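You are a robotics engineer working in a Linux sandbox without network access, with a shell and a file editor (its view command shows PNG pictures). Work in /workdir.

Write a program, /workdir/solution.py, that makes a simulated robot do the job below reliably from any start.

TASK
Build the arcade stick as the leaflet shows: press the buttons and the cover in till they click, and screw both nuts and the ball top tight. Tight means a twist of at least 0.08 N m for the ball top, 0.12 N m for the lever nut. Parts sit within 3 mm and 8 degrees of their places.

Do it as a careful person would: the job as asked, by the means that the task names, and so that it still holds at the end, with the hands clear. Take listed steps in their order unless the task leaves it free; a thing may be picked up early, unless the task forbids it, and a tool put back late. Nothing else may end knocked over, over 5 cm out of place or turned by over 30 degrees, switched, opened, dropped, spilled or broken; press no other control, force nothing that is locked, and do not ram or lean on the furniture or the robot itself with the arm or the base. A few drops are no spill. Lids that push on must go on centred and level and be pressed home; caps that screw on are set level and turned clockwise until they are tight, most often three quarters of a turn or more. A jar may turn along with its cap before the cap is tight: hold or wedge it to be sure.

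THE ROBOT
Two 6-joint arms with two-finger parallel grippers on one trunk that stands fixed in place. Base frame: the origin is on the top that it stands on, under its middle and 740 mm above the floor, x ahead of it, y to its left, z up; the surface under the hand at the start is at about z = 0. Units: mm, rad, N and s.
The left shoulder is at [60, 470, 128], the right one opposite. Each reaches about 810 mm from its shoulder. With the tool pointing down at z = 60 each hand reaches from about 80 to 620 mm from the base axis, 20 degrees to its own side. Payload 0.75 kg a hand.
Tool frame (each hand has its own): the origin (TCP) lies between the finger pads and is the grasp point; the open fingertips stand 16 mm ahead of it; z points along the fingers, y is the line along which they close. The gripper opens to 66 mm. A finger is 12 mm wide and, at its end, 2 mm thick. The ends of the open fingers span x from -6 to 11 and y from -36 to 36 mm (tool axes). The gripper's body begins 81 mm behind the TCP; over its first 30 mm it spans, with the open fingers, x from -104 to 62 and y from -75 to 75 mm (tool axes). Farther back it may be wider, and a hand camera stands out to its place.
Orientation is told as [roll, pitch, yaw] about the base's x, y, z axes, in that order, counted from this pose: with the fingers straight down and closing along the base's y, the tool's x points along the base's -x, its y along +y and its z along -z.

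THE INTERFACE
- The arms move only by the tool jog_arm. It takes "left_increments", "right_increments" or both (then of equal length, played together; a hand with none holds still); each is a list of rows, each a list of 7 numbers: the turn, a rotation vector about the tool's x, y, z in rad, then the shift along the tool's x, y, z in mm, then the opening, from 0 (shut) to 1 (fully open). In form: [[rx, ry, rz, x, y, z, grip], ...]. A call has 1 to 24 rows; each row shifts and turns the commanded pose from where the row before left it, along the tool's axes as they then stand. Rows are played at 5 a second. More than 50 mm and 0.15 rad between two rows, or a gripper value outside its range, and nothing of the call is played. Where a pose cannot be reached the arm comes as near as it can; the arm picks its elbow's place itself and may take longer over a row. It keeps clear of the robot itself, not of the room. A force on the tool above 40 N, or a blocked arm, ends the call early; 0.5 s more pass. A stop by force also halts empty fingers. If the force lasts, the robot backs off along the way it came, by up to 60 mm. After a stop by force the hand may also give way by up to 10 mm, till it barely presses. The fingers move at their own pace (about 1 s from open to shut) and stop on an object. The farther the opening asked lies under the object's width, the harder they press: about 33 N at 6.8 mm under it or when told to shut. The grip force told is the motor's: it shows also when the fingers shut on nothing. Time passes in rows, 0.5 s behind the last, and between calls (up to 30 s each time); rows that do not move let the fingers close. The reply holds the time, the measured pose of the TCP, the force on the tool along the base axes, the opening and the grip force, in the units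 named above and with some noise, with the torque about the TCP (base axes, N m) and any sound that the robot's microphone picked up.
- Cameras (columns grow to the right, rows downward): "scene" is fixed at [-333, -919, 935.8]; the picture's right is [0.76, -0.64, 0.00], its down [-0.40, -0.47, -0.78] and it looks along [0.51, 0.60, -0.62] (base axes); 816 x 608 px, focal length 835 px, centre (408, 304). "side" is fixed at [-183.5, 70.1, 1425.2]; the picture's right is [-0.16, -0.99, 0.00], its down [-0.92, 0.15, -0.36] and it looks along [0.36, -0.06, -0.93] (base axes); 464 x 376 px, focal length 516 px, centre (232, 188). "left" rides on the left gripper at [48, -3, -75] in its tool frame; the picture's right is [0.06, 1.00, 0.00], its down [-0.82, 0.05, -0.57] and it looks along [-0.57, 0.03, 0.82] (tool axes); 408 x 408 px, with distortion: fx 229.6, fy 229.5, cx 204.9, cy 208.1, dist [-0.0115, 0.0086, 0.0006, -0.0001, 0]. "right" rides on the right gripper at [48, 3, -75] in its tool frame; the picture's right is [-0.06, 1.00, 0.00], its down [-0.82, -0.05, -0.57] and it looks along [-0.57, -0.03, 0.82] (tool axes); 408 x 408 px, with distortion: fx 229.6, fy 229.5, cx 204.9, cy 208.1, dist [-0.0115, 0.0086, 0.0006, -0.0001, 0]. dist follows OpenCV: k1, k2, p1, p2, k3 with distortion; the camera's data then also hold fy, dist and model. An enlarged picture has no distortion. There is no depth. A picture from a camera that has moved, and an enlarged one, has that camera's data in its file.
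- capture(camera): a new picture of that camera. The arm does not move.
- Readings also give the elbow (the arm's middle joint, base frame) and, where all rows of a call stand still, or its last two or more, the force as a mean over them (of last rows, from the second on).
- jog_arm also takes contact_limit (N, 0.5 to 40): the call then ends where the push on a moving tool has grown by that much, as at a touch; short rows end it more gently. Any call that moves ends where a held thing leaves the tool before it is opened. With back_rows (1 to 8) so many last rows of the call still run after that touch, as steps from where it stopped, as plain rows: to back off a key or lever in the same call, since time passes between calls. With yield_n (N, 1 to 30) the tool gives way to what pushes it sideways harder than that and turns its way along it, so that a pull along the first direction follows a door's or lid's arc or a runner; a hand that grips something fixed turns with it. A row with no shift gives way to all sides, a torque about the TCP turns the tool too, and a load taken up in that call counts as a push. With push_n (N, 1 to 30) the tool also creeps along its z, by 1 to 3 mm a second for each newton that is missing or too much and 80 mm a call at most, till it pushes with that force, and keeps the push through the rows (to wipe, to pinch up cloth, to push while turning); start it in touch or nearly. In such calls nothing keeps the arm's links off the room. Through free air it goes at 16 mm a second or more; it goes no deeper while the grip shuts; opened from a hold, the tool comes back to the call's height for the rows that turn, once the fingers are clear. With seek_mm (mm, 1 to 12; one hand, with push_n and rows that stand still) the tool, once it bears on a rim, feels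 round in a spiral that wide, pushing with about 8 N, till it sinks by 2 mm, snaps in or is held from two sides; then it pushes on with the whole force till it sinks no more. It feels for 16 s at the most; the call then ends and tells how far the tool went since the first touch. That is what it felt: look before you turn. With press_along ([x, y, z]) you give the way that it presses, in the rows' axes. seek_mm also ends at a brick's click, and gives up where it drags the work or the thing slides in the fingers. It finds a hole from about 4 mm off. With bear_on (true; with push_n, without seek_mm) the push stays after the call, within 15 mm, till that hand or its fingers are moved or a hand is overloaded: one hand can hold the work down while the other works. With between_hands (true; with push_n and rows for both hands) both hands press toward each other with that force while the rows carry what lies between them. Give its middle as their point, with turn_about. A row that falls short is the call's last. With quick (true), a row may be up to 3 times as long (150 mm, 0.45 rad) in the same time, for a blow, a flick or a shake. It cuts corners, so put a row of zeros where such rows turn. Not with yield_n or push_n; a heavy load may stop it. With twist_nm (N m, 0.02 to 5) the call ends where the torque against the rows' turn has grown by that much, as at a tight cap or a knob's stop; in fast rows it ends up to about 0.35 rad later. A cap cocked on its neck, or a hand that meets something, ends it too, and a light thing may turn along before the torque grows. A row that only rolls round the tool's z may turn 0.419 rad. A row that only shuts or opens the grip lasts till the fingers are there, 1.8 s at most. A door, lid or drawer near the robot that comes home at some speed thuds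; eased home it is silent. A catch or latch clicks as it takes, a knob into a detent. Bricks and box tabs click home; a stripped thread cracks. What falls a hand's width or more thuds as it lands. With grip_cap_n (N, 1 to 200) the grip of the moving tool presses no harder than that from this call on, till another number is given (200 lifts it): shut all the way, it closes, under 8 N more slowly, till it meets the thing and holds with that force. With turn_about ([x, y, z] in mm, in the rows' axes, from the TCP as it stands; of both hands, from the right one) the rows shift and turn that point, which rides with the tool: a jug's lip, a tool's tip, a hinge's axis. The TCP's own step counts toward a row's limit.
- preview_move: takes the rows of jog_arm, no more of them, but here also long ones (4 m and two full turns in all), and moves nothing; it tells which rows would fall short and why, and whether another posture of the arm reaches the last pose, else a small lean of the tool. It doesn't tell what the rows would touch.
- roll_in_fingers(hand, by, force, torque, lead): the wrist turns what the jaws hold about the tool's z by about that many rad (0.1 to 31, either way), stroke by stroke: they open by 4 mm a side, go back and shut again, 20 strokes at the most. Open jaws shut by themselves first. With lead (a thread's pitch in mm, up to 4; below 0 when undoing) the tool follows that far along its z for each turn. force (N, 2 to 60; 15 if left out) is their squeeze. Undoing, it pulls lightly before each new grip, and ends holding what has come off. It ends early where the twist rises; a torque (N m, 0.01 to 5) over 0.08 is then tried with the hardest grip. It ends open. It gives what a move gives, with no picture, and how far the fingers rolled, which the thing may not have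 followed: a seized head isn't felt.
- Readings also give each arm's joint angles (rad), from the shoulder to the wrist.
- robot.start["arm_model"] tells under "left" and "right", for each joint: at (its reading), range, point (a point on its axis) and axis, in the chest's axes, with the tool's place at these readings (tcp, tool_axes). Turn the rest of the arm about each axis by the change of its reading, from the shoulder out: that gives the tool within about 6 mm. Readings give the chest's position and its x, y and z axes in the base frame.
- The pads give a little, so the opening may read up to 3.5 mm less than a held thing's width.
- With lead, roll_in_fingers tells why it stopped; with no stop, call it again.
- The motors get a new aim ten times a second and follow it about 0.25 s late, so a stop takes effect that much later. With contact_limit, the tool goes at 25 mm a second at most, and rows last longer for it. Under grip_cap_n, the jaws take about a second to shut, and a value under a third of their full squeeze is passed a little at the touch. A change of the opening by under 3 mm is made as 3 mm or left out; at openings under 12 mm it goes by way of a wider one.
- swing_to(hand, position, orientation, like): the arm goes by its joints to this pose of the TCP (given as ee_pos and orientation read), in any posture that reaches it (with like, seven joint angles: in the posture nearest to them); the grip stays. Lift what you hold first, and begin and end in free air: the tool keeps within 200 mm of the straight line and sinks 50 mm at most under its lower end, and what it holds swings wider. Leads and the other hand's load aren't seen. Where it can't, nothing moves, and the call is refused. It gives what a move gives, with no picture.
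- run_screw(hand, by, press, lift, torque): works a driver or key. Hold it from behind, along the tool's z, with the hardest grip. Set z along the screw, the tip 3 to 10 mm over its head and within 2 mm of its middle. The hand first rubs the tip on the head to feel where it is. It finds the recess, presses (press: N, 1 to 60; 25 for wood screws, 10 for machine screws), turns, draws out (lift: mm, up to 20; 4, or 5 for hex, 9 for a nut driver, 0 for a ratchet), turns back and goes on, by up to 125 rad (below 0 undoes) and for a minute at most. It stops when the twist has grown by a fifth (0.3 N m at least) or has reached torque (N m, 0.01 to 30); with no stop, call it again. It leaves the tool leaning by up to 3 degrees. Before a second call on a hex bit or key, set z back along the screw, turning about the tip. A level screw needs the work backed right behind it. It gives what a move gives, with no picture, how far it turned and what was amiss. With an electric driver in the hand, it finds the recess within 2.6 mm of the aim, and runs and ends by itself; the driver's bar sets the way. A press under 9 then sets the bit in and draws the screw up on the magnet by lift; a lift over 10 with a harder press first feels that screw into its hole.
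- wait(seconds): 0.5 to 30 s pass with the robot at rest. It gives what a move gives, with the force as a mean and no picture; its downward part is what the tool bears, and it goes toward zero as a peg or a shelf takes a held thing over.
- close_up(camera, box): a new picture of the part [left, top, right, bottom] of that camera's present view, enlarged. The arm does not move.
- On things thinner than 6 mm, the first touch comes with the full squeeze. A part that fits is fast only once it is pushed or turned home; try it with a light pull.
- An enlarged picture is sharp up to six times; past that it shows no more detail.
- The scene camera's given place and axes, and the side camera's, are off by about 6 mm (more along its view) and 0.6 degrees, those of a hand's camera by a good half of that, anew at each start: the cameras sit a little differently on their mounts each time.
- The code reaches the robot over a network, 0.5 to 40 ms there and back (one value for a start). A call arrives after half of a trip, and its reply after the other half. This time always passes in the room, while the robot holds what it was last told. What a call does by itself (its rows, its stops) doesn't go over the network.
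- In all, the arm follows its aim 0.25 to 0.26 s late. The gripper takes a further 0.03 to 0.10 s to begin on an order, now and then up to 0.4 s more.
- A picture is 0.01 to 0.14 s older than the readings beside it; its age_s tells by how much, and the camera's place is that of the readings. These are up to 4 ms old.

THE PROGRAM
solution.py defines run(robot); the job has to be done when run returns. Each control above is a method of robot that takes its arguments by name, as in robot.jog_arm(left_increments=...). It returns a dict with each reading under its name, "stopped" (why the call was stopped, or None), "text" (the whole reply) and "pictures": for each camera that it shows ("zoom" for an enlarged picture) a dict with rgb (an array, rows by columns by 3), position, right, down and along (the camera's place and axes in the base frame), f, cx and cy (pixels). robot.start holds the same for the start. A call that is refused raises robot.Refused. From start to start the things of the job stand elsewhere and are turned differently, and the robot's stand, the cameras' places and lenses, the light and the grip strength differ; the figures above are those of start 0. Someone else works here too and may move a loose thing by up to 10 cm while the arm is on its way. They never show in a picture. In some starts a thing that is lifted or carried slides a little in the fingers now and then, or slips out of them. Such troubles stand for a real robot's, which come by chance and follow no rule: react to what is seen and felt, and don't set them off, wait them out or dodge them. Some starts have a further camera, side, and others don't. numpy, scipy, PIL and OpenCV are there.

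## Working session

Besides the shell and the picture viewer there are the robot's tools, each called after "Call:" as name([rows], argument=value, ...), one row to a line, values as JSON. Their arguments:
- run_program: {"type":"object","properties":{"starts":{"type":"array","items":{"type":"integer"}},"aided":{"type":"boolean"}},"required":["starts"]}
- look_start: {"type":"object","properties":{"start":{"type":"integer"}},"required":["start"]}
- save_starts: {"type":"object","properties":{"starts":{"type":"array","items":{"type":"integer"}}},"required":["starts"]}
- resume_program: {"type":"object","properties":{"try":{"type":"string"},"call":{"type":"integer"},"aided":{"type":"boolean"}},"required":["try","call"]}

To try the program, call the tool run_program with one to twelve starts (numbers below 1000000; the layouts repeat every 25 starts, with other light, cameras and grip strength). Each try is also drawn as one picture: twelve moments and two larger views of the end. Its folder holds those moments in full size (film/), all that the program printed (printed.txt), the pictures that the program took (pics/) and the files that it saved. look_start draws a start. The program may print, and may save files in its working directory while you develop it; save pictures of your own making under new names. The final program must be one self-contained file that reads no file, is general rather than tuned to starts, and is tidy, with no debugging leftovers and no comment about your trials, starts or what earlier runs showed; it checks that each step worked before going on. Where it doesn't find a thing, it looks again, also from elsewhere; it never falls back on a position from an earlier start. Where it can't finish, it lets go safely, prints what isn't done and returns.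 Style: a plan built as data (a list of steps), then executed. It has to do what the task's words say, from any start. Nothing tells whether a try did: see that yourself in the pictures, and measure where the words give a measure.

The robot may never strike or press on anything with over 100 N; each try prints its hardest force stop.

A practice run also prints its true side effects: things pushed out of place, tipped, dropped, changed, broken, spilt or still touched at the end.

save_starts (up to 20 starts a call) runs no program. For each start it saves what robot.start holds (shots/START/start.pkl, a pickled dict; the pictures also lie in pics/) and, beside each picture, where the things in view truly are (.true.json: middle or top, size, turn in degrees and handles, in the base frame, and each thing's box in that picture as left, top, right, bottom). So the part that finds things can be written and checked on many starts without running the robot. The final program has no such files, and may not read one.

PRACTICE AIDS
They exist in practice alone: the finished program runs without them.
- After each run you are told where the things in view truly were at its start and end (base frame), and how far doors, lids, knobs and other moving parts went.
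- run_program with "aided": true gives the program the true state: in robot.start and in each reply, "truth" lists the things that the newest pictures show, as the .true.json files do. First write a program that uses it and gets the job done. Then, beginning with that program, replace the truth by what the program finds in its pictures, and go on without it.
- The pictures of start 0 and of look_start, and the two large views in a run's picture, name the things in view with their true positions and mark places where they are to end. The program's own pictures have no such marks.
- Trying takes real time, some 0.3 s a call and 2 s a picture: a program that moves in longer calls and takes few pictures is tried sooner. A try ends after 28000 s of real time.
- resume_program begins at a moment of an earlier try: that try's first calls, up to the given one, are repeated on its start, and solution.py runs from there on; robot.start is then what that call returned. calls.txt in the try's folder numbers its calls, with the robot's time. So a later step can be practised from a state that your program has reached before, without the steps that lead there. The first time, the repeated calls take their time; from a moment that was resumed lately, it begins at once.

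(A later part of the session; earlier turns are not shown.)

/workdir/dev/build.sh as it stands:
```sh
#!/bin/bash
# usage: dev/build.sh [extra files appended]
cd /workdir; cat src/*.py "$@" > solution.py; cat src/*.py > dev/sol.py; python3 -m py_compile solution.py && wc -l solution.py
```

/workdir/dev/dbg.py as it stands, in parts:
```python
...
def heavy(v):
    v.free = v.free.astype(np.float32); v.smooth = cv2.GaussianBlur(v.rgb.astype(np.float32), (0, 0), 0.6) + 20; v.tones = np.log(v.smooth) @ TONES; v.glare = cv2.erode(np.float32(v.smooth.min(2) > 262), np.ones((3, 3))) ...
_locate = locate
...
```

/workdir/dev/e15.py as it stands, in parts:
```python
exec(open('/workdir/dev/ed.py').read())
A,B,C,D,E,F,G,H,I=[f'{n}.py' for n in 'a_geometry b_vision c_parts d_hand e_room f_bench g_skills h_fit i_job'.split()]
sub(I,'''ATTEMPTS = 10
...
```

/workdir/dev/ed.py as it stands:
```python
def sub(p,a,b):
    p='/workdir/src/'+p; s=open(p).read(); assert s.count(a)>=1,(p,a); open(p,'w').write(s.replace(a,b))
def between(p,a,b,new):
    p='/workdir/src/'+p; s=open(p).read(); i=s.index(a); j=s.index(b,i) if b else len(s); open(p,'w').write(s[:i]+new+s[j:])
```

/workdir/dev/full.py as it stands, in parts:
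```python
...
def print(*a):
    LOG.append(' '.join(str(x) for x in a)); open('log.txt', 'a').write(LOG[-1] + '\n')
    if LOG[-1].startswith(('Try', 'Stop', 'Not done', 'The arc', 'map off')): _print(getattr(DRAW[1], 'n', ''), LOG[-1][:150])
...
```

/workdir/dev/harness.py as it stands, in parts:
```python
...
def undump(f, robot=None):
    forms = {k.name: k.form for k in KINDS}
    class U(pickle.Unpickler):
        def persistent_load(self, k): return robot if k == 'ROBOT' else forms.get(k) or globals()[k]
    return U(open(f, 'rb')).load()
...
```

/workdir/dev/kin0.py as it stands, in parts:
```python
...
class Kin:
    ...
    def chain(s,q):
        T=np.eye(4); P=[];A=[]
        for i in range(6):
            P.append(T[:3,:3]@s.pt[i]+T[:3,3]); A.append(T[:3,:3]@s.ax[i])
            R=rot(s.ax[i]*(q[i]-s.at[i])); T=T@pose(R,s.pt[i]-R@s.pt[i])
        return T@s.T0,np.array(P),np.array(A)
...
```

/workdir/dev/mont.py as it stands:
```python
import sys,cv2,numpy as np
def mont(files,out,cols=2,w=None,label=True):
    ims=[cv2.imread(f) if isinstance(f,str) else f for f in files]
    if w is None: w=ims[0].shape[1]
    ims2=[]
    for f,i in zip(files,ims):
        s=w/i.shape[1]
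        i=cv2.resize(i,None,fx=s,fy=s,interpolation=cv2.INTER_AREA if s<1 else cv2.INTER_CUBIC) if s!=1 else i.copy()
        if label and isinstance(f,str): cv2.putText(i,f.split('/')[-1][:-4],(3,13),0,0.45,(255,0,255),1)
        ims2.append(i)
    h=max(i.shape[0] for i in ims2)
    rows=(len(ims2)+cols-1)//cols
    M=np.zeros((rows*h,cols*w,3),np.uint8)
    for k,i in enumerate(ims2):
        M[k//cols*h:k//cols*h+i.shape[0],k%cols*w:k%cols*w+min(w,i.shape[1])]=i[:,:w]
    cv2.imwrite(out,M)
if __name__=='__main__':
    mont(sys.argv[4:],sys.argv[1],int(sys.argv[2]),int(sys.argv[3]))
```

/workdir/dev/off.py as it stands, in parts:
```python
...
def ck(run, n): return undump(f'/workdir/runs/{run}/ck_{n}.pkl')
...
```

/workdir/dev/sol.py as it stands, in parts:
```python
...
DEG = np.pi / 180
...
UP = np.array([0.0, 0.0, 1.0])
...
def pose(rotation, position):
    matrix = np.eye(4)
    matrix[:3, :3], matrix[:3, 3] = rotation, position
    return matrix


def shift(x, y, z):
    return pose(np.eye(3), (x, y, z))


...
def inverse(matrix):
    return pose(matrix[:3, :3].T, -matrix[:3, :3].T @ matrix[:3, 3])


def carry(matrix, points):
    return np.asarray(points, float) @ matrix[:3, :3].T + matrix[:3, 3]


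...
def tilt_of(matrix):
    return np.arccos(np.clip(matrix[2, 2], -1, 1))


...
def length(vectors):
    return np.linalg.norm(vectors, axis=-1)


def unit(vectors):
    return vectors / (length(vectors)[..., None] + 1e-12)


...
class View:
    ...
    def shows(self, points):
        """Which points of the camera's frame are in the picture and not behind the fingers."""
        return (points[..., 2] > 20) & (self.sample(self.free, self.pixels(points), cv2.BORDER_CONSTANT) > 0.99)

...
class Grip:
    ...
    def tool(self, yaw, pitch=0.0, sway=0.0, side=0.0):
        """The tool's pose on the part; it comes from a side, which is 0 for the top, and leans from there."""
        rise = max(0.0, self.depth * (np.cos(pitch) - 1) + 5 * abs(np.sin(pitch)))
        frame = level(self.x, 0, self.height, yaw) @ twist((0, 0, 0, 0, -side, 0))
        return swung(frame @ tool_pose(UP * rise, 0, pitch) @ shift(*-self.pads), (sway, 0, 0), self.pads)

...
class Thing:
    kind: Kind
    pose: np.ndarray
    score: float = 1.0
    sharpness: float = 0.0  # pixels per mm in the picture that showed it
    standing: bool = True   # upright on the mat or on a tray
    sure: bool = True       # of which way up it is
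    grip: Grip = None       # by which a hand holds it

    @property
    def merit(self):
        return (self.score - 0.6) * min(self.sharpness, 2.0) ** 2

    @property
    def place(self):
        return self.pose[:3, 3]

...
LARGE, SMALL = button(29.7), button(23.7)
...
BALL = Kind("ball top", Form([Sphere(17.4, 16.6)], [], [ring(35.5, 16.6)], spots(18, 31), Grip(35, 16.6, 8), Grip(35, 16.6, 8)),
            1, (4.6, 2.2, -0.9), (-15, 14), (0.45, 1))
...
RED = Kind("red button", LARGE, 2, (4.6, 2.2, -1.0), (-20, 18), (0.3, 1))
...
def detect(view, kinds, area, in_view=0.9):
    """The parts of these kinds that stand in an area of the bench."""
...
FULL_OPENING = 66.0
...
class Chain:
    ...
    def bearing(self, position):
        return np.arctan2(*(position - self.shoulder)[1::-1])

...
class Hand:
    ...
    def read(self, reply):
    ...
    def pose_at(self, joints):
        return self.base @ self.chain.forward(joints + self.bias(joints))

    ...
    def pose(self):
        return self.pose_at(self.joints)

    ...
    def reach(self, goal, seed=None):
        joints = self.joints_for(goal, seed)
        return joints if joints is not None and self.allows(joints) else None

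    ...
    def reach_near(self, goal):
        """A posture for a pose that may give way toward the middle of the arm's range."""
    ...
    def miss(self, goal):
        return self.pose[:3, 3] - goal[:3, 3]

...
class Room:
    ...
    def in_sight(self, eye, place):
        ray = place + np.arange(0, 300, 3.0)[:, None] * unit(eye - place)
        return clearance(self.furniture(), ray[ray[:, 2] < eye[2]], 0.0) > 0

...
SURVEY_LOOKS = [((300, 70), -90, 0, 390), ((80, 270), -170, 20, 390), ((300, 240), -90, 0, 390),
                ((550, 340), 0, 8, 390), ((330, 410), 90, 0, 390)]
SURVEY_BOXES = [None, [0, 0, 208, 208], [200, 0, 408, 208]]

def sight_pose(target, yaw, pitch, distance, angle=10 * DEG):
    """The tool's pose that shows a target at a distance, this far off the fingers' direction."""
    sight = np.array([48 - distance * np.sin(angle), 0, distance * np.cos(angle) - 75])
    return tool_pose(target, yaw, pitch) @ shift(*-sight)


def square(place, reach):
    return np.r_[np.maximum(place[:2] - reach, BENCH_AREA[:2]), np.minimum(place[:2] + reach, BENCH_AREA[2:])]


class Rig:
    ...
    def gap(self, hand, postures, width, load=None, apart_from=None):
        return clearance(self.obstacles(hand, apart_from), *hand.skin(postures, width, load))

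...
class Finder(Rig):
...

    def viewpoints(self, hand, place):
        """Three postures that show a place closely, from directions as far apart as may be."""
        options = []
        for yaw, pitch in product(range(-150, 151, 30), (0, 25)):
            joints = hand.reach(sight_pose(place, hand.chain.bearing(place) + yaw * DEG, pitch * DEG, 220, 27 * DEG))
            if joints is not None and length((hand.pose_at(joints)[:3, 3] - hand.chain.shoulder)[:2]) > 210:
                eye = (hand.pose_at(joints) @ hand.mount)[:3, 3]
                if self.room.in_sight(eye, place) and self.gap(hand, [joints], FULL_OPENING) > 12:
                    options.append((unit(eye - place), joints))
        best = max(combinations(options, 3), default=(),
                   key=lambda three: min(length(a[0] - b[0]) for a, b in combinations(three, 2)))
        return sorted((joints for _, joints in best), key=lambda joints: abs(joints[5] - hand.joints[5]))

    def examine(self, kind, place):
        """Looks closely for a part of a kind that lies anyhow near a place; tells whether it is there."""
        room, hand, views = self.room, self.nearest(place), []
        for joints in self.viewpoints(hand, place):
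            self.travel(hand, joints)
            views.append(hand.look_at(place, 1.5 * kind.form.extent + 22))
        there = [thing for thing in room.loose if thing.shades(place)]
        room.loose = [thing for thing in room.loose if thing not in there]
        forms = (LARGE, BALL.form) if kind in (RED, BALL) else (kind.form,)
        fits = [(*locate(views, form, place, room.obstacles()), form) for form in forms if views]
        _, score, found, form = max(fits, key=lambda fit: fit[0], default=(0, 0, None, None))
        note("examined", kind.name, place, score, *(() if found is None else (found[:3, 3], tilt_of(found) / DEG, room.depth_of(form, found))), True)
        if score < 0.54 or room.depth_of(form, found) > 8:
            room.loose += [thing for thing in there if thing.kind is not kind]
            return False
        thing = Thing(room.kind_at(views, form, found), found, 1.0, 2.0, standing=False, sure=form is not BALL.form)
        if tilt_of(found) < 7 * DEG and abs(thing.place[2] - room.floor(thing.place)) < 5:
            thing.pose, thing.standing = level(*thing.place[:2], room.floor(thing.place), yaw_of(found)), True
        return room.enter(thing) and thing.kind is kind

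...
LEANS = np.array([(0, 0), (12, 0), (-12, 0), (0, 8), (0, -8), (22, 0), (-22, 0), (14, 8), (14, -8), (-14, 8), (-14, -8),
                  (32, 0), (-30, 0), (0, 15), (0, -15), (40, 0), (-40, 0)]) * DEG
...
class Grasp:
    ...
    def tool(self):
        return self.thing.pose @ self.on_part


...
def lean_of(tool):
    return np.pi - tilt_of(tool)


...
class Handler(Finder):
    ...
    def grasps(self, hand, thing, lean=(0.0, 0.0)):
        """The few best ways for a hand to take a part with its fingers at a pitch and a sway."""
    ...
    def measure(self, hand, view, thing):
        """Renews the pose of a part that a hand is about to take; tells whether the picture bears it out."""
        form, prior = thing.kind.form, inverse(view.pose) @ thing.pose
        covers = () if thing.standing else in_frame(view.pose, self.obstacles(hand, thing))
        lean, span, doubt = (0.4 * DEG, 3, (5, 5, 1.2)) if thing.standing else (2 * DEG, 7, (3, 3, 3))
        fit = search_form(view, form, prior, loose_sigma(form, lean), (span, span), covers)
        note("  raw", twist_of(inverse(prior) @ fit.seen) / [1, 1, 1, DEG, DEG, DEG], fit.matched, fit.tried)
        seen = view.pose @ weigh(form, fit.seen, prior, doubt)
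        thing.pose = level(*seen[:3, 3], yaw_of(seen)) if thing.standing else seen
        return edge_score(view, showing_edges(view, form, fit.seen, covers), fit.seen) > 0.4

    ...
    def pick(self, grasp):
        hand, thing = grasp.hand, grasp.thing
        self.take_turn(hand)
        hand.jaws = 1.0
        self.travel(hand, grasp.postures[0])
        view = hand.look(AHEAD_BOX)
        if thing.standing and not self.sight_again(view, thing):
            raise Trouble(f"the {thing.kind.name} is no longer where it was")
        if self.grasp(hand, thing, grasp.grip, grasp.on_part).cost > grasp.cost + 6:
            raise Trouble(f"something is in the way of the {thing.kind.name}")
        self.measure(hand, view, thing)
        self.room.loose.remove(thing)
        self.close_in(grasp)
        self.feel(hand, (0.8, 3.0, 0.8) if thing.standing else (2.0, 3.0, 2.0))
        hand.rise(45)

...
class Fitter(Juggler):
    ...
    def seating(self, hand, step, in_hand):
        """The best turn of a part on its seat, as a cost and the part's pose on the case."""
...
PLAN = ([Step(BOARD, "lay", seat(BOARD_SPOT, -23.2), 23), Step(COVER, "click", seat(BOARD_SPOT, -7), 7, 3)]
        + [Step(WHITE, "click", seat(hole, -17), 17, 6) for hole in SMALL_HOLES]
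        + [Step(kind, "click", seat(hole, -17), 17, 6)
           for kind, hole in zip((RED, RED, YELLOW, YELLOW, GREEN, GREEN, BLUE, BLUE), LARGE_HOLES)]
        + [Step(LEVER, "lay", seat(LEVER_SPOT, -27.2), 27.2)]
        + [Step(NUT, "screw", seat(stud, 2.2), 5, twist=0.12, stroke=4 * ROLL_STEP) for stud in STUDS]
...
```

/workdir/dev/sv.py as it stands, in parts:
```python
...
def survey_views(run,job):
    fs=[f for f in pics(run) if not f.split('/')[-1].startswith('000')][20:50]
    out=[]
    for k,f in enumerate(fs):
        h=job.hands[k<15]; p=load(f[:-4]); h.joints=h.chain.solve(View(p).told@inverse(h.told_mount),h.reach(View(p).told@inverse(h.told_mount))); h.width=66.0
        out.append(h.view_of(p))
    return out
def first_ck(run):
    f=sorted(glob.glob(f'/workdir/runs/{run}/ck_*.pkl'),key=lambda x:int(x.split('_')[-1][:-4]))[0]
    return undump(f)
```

View /workdir/v/a.png

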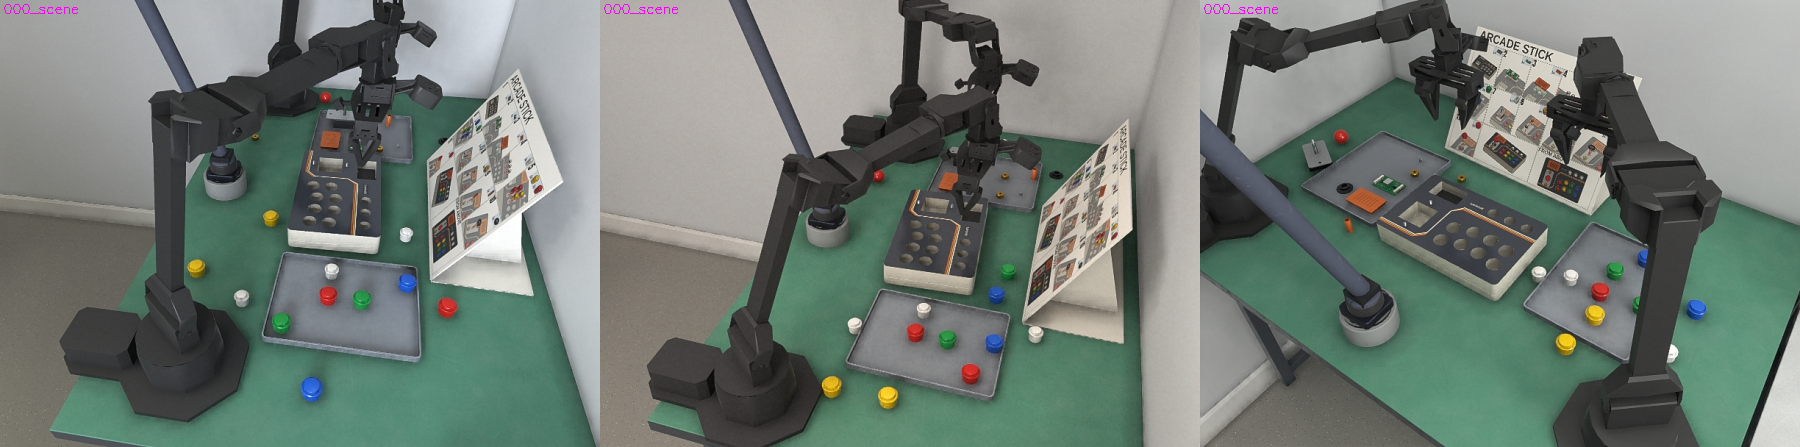

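```bash
cd /workdir; cat dev/sv.py | head -20; cat > dev/q.py <<'EOF'
exec(open('/workdir/dev/sv.py').read()); exec(open('/workdir/dev/dbg.py').read())
def note(*a): pass
run='042_start122'; job=first_ck(run); views=survey_views(run,job); room=job.room; ims=[]
p=np.array([188,480,0.])
for v in views:
    seen=inverse(v.pose)@shift(*p); 
    if v.shows(carry(seen,[[0,0,17]]))[0]:
        D=detect(v,[RED,BALL],square(p,60)); print(v.pose[:3,3].round(),round(v.focal[0]/seen[2,3],2),[(t.kind.name,t.place.round(),round(t.score,2),room.in_sight(v.pose[:3,3],t.place+UP*30)) for t in D]); ims.append(cv2.resize(v.rgb[:,:,::-1],(400,400)))
mont(ims,'/workdir/v/a.png',4)
h=job.hands[0]; t=Thing(BALL,shift(*p))
for lean in LEANS:
    G=job.grasps(h,t,lean)
    if G: print((lean/DEG).round(),[(round(g.cost,1),round(lean_of(g.tool)/DEG),round(length((g.tool@shift(0,0,-100))[:2,3]-h.chain.shoulder[:2]))) for g in G])
for f in ['042_start160/ex_405','042_start160/ex_413','042_start160/ex_423','042_start132/ex_1137','040_start101/ex_273']:
    if not os.path.exists(f'/workdir/runs/{f}.pkl'): f=sorted(glob.glob('/workdir/runs/040_start101/ex_2[67]*'))[0][14:-4]
    vs,form,place,bodies,found=undump(f'/workdir/runs/{f}.pkl'); vs=[heavy(v) for v in vs]
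    print(f,[np.round(_locate(vs,form,place,bodies)[:2],2) for form in (LARGE,BALL.form)])
EOF
python3 dev/q.py
```

```text
exec(open('/workdir/dev/off.py').read())
def survey_views(run,job):
    fs=[f for f in pics(run) if not f.split('/')[-1].startswith('000')][20:50]
    out=[]
    for k,f in enumerate(fs):
        h=job.hands[k<15]; p=load(f[:-4]); h.joints=h.chain.solve(View(p).told@inverse(h.told_mount),h.reach(View(p).told@inverse(h.told_mount))); h.width=66.0
        out.append(h.view_of(p))
    return out
def first_ck(run):
    f=sorted(glob.glob(f'/workdir/runs/{run}/ck_*.pkl'),key=lambda x:int(x.split('_')[-1][:-4]))[0]
    return undump(f)
[ 300. -139.  385.] 0.34 []
[ 300. -311.  387.] 0.3 []
[334. 345. 383.] 0.58 []
[334. 345. 383.] 1.13 []
[-12.   0.] [(np.float64(3.9), 12, 154), (np.float64(4.5), 12, 153), (np.float64(6.7), 12, 150), (np.float64(7.3), 12, 154)]
[-22.   0.] [(np.float64(6.2), 22, 172), (np.float64(6.5), 22, 170), (np.float64(7.6), 22, 166), (np.float64(15.9), 22, 160)]
[-30.   0.] [(np.float64(8.2), 30, 185), (np.float64(8.6), 30, 183), (np.float64(9.5), 30, 178), (np.float64(17.2), 30, 171)]
[-40.   0.] [(np.float64(10.7), 40, 200), (np.float64(12.8), 40, 198), (np.float64(20.8), 40, 192)]
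042_start160/ex_405 [array([1039.04,    0.84]), array([-25.25,   0.28])]
042_start160/ex_413 [array([971.86,   0.81]), array([-1.28,  0.33])]
042_start160/ex_423 [array([355.86,   0.6 ]), array([298.65,   0.95])]
042_start132/ex_1137 [array([246.85,   0.55]), array([138.98,   0.78])]
040_start101/ex_275 [array([716.51,   0.74]), array([88.21,  0.53])]
```

View /workdir/v/a.png

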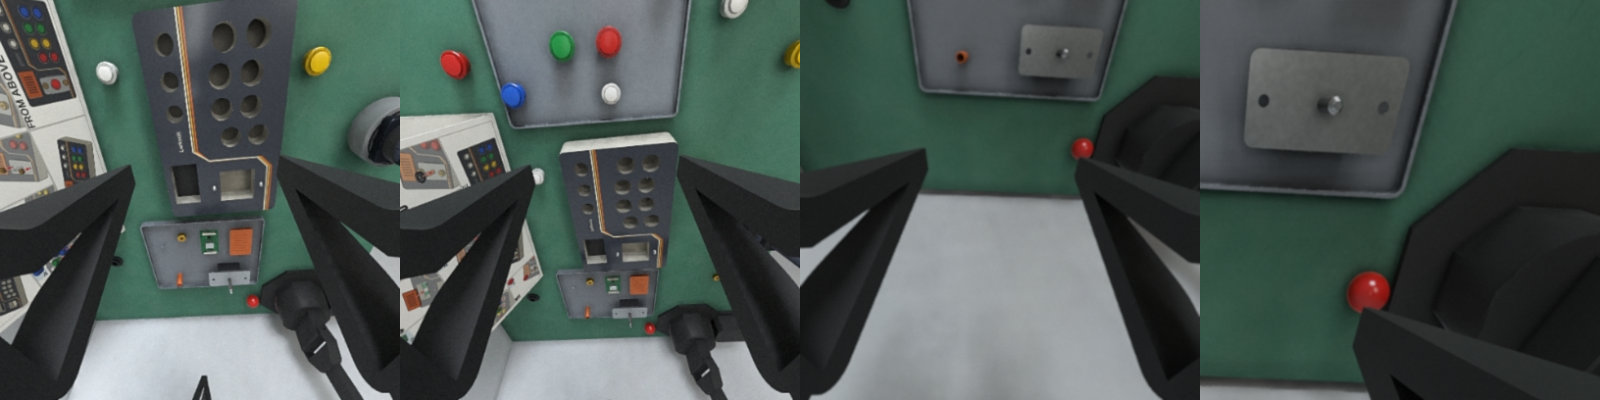

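```bash
cd /workdir; f(){ grep -v "raw\|tipped\|in hand\|held\| case \|locate\|^\[ck\|off \[\|down " runs/042_start$1/log.txt | awk -v a=$2 -v b=$3 '$1>=a && $1<=b' | cut -c1-170 | head -${4:-12}; echo; }; echo 128; f 128 325 355; echo 132; f 132 80 126; echo 124; f 124 94 380 14; echo 127; f 127 90 420 16; echo 130 ball; f 130 620 835 30; python3 dev/mont.py v/a.png 4 450 $(ls runs/042_start124/f0*.jpg | head -2) $(ls runs/042_start127/f0*.jpg | head -2) $(ls runs/042_start132/x01*.jpg | head -1) $(ls runs/042_start128/f03*.jpg | head -1) $(ls runs/042_start130/f02*.jpg | head -2)
```

```text
128
330   seated [ 0.09 -0.41 -1.14 -0.01 -0.04 -0.  ] 138 217 True
331   grasp left [287.85 358.13   4.  ] 1.38 34 0.0 True
337   leads 1 [[290.0, 359.0, 8.0], [293.0, 361.0, 4.0], [291.0, 361.0, 14.0], [484.0, 170.0, 4.0], [257.0, 385.0, 14.0]]
346   examined dust disc [289.62 358.71   8.5 ] 0.82 [289.38 358.82   3.79] 0.09 -3.76 True
347   grasp left [289.38 358.82   4.  ] 1.18 34 0.0 True
353   leads 1 [[290.0, 359.0, 8.0], [293.0, 360.0, 4.0], [291.0, 361.0, 14.0], [402.0, 232.0, 4.0], [257.0, 385.0, 14.0]]

132
84   grasp left [280.23 444.42   0.  ] 0.64 21 0.0 True
88   grasp left [307.62 496.87   0.  ] 1.51 21 0.0 True
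94   width 8.1 [-0.47  1.01  0.13] [1.6, 0.2, 7.4]
101   leads 0 [[388.0, 450.0, 34.0], [312.0, 435.0, 34.0], [289.0, 353.0, 14.0], [373.0, 438.0, 14.0]]
108   examined lever unit [387.99 449.59  34.15] 0.8 [373.03 445.91   3.14] 5.99 -0.21 True
108   grasp left [373.03 445.91   0.  ] 0.61 21 0.0 True
114   leads 0 [[374.0, 450.0, 34.0], [300.0, 414.0, 34.0], [382.0, 445.0, 14.0], [371.0, 345.0, 14.0]]
121   examined lever unit [373.9  450.41  34.15] 0.81 [373.06 445.92   3.28] 5.94 -0.37 True
121   grasp left [373.06 445.92   0.  ] 0.61 21 0.0 True

124
98   leads 0 [[224.0, 126.0, 84.0], [211.0, 49.0, 84.0], [235.0, 77.0, 64.0], [331.0, 210.0, 14.0]]
106   examined lever unit [224.5  125.78  84.15] 0.21 [168.86 110.03  72.01] 78.42 13.8 True
112   examined lever unit [210.51  48.84  84.15] 0.14 [209.06  92.38  72.8 ] 82.35 17.79 True
114   leads 0 [[207.0, 93.0, 84.0], [405.0, 234.0, 34.0], [249.0, 321.0, 14.0], [229.0, 77.0, 64.0]]
121   examined lever unit [206.82  93.26  84.15] 0.13 [199.69  75.33  25.29] 23.88 14.61 True
128   examined lever unit [405.16 234.02  34.15] 0.22 [438.89 226.16 -33.32] 22.43 44.8 True
131   leads 0 [[218.0, 100.0, 84.0], [212.0, 24.0, 84.0], [216.0, 72.0, 64.0], [228.0, 319.0, 14.0]]
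137   examined lever unit [211.6   23.81  84.15] 0.1 [211.54  74.22  63.5 ] 77.66 21.35 True
144   examined lever unit [215.88  72.2   64.  ] 0.0 [206.07  85.83  -2.43] 2.51 22.16 True
152   examined lever unit [196.57 126.37  84.15] 0.18 [152.33 122.04  66.54] 83.51 19.89 True
195   leads 0 [[423.0, 361.0, 14.0], [410.0, 371.0, 14.0], [411.0, 369.0, 14.0], [406.0, -381.0, 14.0], [441.0, -589.0, 34.0], [419.0, -372.0, 14.0]]
203   examined lever unit [423.17 361.31  14.  ] 0.17 [458.2  358.78 -35.05] 56.48 63.64 True
211   examined lever unit [410.06 370.94  14.  ] 0.37 [390.08 408.86 -25.77] 52.86 48.07 True
220   examined lever unit [ 406.32 -380.88   14.  ] 0.16 [ 414.59 -387.78   33.75] 147.78 25.2 True

127
90   width 8.0 [-1.28  0.62  0.05] [2.3, 0.9, 7.9]
97   leads 0 [[235.0, 294.0, 34.0], [173.0, 281.0, 34.0], [323.0, 306.0, 14.0], [220.0, 171.0, 64.0]]
106   examined lever unit [235.04 294.08  34.15] 0.25 [251.44 279.73  31.79] 84.51 -2.82 True
114   examined lever unit [173.46 281.46  34.15] 0.19 [189.15 294.77 -12.74] 1.74 13.81 True
116   leads 0 [[204.0, 240.0, 34.0], [219.0, 341.0, 34.0], [340.0, 346.0, 14.0], [211.0, 402.0, 14.0]]
124   examined lever unit [204.46 240.43  34.15] 0.07 [222.16 203.67  35.1 ] 98.62 20.3 True
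132   examined lever unit [218.57 340.69  34.15] 0.24 [186.18 328.82  43.79] 131.61 14.35 True
136   leads 0 [[237.0, 279.0, 34.0], [206.0, 200.0, 42.0], [283.0, 158.0, 64.0], [217.0, 407.0, 14.0]]
144   examined lever unit [237.23 278.66  34.15] 0.21 [253.23 286.45  30.54] 81.86 -2.03 True
151   examined lever unit [205.76 199.92  41.65] 0.2 [232.52 160.28  20.92] 84.06 8.39 True
158   examined lever unit [234.32 229.67  34.15] 0.17 [254.81 188.53  -0.75] 76.02 29.02 True
165   examined lever unit [273.46 279.38  20.54] 0.07 [277.04 261.62 -26.53] 49.11 47.68 True
172   examined lever unit [273.24 340.38  20.54] 0.03 [259.52 299.11  17.74] 129.36 41.33 True
214   leads 0 [[503.0, -552.0, 34.0], [483.0, -554.0, 34.0], [496.0, -557.0, 34.0], [457.0, 192.0, 34.0], [443.0, -549.0, 34.0], [434.0, -546.0, 34.0]]
222   examined lever unit [ 502.56 -552.03   34.15] 0.14 [ 503.63 -606.57   33.74] 91.33 -3.16 True
229   examined lever unit [ 483.47 -553.83   34.15] 0.2 [ 493.96 -556.12   31.  ] 3.06 -29.41 True

130 ball
625   leads 0 [[263.0, -7.0, 64.0], [270.0, -21.0, 67.0], [274.0, 8.0, 67.0], [329.0, 56.0, 64.0]]
633   examined ball top [262.73  -7.45  64.  ] 0.56 [263.07 -17.87  68.06] 152.63 1.2 True
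641   examined ball top [274.34   7.58  66.54] 0.57 [259.25 -11.36  68.77] 162.23 1.48 True
644   leads 0 [[328.0, 42.0, 64.0], [456.0, -101.0, 17.0], [458.0, -44.0, 17.0]]
650   examined ball top [327.72  42.49  64.  ] 0.15 [341.37  50.68  32.8 ] 1.84 0.0 True
659   examined ball top [ 456.32 -100.84   16.54] 0.08 [ 439.02 -104.78    9.3 ] 10.0 -8.34 True
663   leads 0 [[340.0, 51.0, 64.0], [209.0, 109.0, 67.0], [230.0, 23.0, 67.0]]
670   examined ball top [208.86 108.62  66.54] 0.04 [221.59 100.49  51.33] 0.37 -0.53 True
677   examined ball top [230.36  23.35  66.54] 0.08 [231.41  18.93  60.71] 1.6 -9.92 True
684   examined ball top [278.26  39.93  66.54] -0.02 [286.27  42.3   53.99] 3.54 -3.19 True
693   examined ball top [ 413.83 -125.33   13.55] 0.82 [ 414.3  -125.73   -0.21] 0.06 -1.58 True
700   examined ball top [ 285.05 -313.56   17.55] 0.79 [ 284.73 -314.06    3.52] 0.22 -5.26 True
707   examined ball top [262.61 -11.66  56.03] 0.89 [267.53  -9.78  42.1 ] 18.64 0.03 True
708   grasp left [267.53  -9.78  42.1 ] 35.51 47 22.0 True
715   width 32.7 [-0.83 -1.11  0.23] [2.3, -1.3, 7.3]
718     hole 0.08 11
718   hand over left 4.62 11.45 0.0 152.86 [ 1.16  0.02  2.09 -2.83  0.38  1.72] [0.54 0.32 1.63 1.47 1.44 1.62]
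727   width 32.7 [ 0.31  1.01 -0.31] [-3.2, -4.0, 1.4]
733     hole 0.0 0
756   grasp right [139.79   1.13   0.  ] 1.26 47 0.0 True
763   width 33.5 [ 0.26 -1.09 -1.45] [0.6, -1.9, 3.4]
766     hole 0.0 0
771   grasp right [ 379.92 -259.65    4.  ] 0.72 47 0.0 True
779   width 33.2 [-0.45 -0.25 -0.96] [-0.2, -0.2, -0.2]
782     hole 0.0 0
801   grasp right [141.31   0.65   0.  ] 1.26 47 0.0 True
807   width 33.2 [ 0.51  0.56 -0.39] [0.3, 0.9, 8.8]
810     hole 0.0 0
815   grasp right [ 378.9  -260.43    4.  ] 0.72 47 0.0 True
824   width 33.2 [-3.01  0.75 -0.18] [-3.1, -2.5, -0.6]
```

View /workdir/v/a.png

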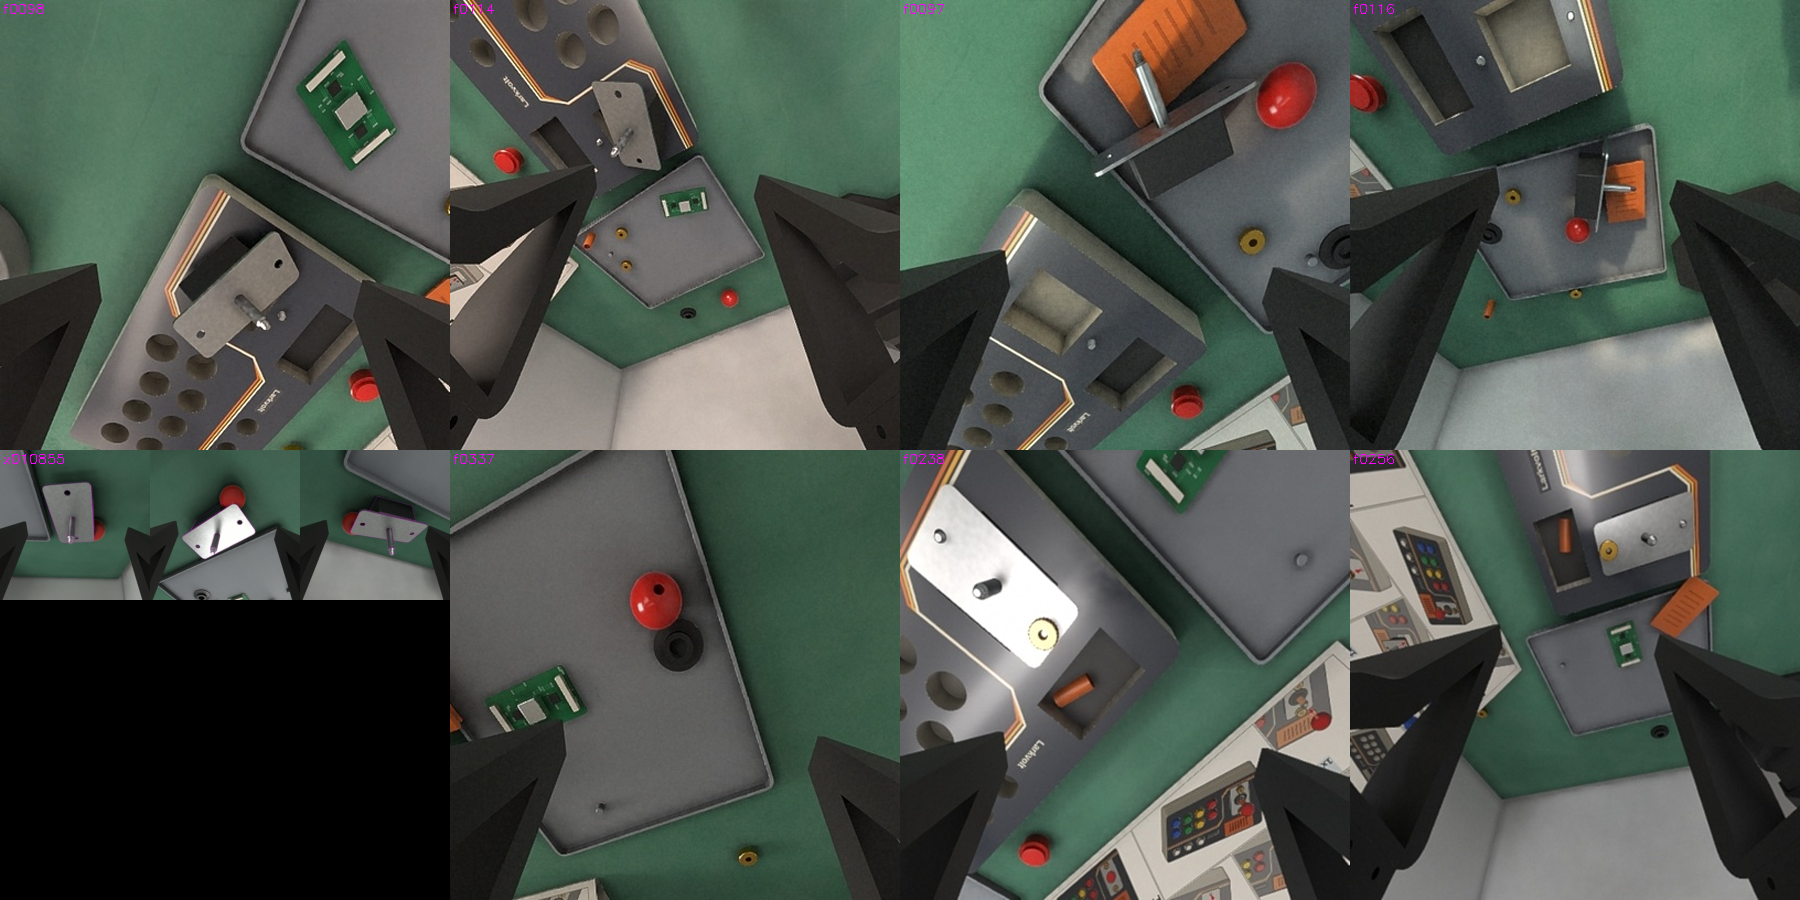

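```bash
cd /workdir; cat > dev/e16.py <<'EOF'
exec(open('/workdir/dev/ed.py').read())
A,B,C,D,E,F,G,H,I=[f'{n}.py' for n in 'a_geometry b_vision c_parts d_hand e_room f_bench g_skills h_fit i_job'.split()]
sub(F,'((330, 410), 90, 0, 390)]','((330, 410), 90, 0, 390), ((280, 430), 145, 0, 390)]')
sub(F,'[200, 0, 408, 208]]','[200, 0, 408, 208], [104, 60, 304, 260]]')
sub(G,'''max(fits, key=lambda fit: fit[0], default=(0, 0, None, None))''','''max(fits, key=lambda fit: fit[1], default=(0, 0, None, None))''')
sub(C,'''    sure: bool = True       # of which way up it is
''','''    sure: bool = True       # of which way up it is
    examined: bool = False  # from close by and from several sides
''')
sub(G,'standing=False, sure=form is not BALL.form)','standing=False, sure=form is not BALL.form, examined=True)')
sub(G,'if tilt_of(found) < 7 * DEG and','if (form is BALL.form or tilt_of(found) < 3.5 * DEG) and')
sub(G,'covers = () if thing.standing else in_frame','covers = () if thing.standing and not thing.examined else in_frame')
sub(G,'if thing.standing and not self.sight_again','if not thing.examined and not self.sight_again')
between(G,'''    def viewpoints''','''    def examine''','''    def viewpoints(self, hand, place):
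        """Up to three postures that show a place closely, from directions as far apart as may be."""
        options = []
        for distance, pitches in ((220, (0, 25)), (280, (0, 20, 40))):
            for yaw, pitch in product(range(-160, 161, 20), pitches) if len(options) < 10 else ():
                joints = hand.reach(sight_pose(place, hand.chain.bearing(place) + yaw * DEG, pitch * DEG, distance, 27 * DEG))
                if joints is not None and length((hand.pose_at(joints)[:3, 3] - hand.chain.shoulder)[:2]) > 210:
                    eye = (hand.pose_at(joints) @ hand.mount)[:3, 3]
                    if self.room.in_sight(eye, place) and self.gap(hand, [joints], FULL_OPENING) > 12:
                        options.append((unit(eye - place), joints))
        best = max(combinations(options, min(3, max(len(options), 2))), default=(),
                   key=lambda some: min(length(a[0] - b[0]) for a, b in combinations(some, 2)))
        return sorted((joints for _, joints in best), key=lambda joints: abs(joints[5] - hand.joints[5]))

''')
EOF
python3 dev/e16.py; dev/build.sh; cat > dev/q.py <<'EOF'
exec(open('/workdir/dev/sv.py').read()); exec(open('/workdir/dev/dbg.py').read())
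def note(*a): pass
job=first_ck('042_start122')
for h in job.hands:
    (x,y),yaw,pitch,d=SURVEY_LOOKS[-1]; goal=sight_pose(np.array([x,h.sign*y,0]),h.sign*yaw*DEG,pitch*DEG,d); j=h.reach_near(goal); print(h.side,j,h.miss(goal)*0+h.pose_at(j)[:3,3]-goal[:3,3])
    for p in [(188,480,17),(35,261,17),(24,187,30),(20,-278,13),(600,500,10),(600,-500,10),(200,560,10),(140,0,10)]:
        if p[1]*h.sign>=0:
            t=time.time(); V=job.viewpoints(h,np.array(p,float)); print(p,[(h.pose_at(j)@h.mount)[:3,3].round().tolist() for j in V],round(time.time()-t,1))
run='042_start130'; job=ck(run,832); room=job.room; step=PLAN[18]
print([(t.kind.name,t.place.round().tolist()) for t in room.fitted],[(t.kind.name,t.place.round().tolist()) for t in room.loose if t.place[2]>20])
for h in job.hands: print(h.side,job.seating(h,step,inverse(BALL.form.grip.tool(0)))[0])
EOF
python3 dev/q.py; python3 dev/mont.py v/a.png 1 1500 runs/042_start127/x0106*.jpg runs/042_start124/x0106*.jpg
```

```text
2559 solution.py
left [ 0.26 -0.35  1.65 -0.08  1.84  2.75] [-0.  0.  0.]
(188, 480, 17) [[305.0, 315.0, 209.0], [255.0, 233.0, 128.0], [398.0, 334.0, 128.0]] 0.2
(35, 261, 17) [[-130.0, 308.0, 153.0], [206.0, 274.0, 153.0], [77.0, 95.0, 153.0]] 0.1
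(24, 187, 30) [[-114.0, 288.0, 166.0], [-18.0, 99.0, 226.0], [195.0, 198.0, 166.0]] 0.1
(600, 500, 10) [[583.0, 330.0, 146.0], [366.0, 397.0, 121.0], [512.0, 459.0, 206.0]] 0.4
(200, 560, 10) [[340.0, 413.0, 202.0], [302.0, 325.0, 121.0], [429.0, 445.0, 121.0]] 0.2
(140, 0, 10) [[108.0, 168.0, 146.0], [270.0, 112.0, 146.0], [191.0, -83.0, 206.0]] 0.1
right [ 0.22 -0.35  1.66  0.01  1.86  2.73] [-0. -0.  0.]
(20, -278, 13) [[-222.0, -374.0, 122.0], [-72.0, -128.0, 149.0], [184.0, -214.0, 149.0]] 0.2
(600, -500, 10) [[439.0, -430.0, 146.0], [518.0, -560.0, 207.0], [589.0, -399.0, 207.0]] 0.1
(140, 0, 10) [[109.0, -173.0, 146.0], [236.0, -35.0, 207.0], [123.0, 101.0, 207.0]] 0.1
[('lever unit', [-92.0, -26.0, -27.0]), ('nut', [-92.0, 14.0, 2.0]), ('dust disc', [-94.0, -26.0, 2.0])] []
left 1.68340527786224
right inf
```

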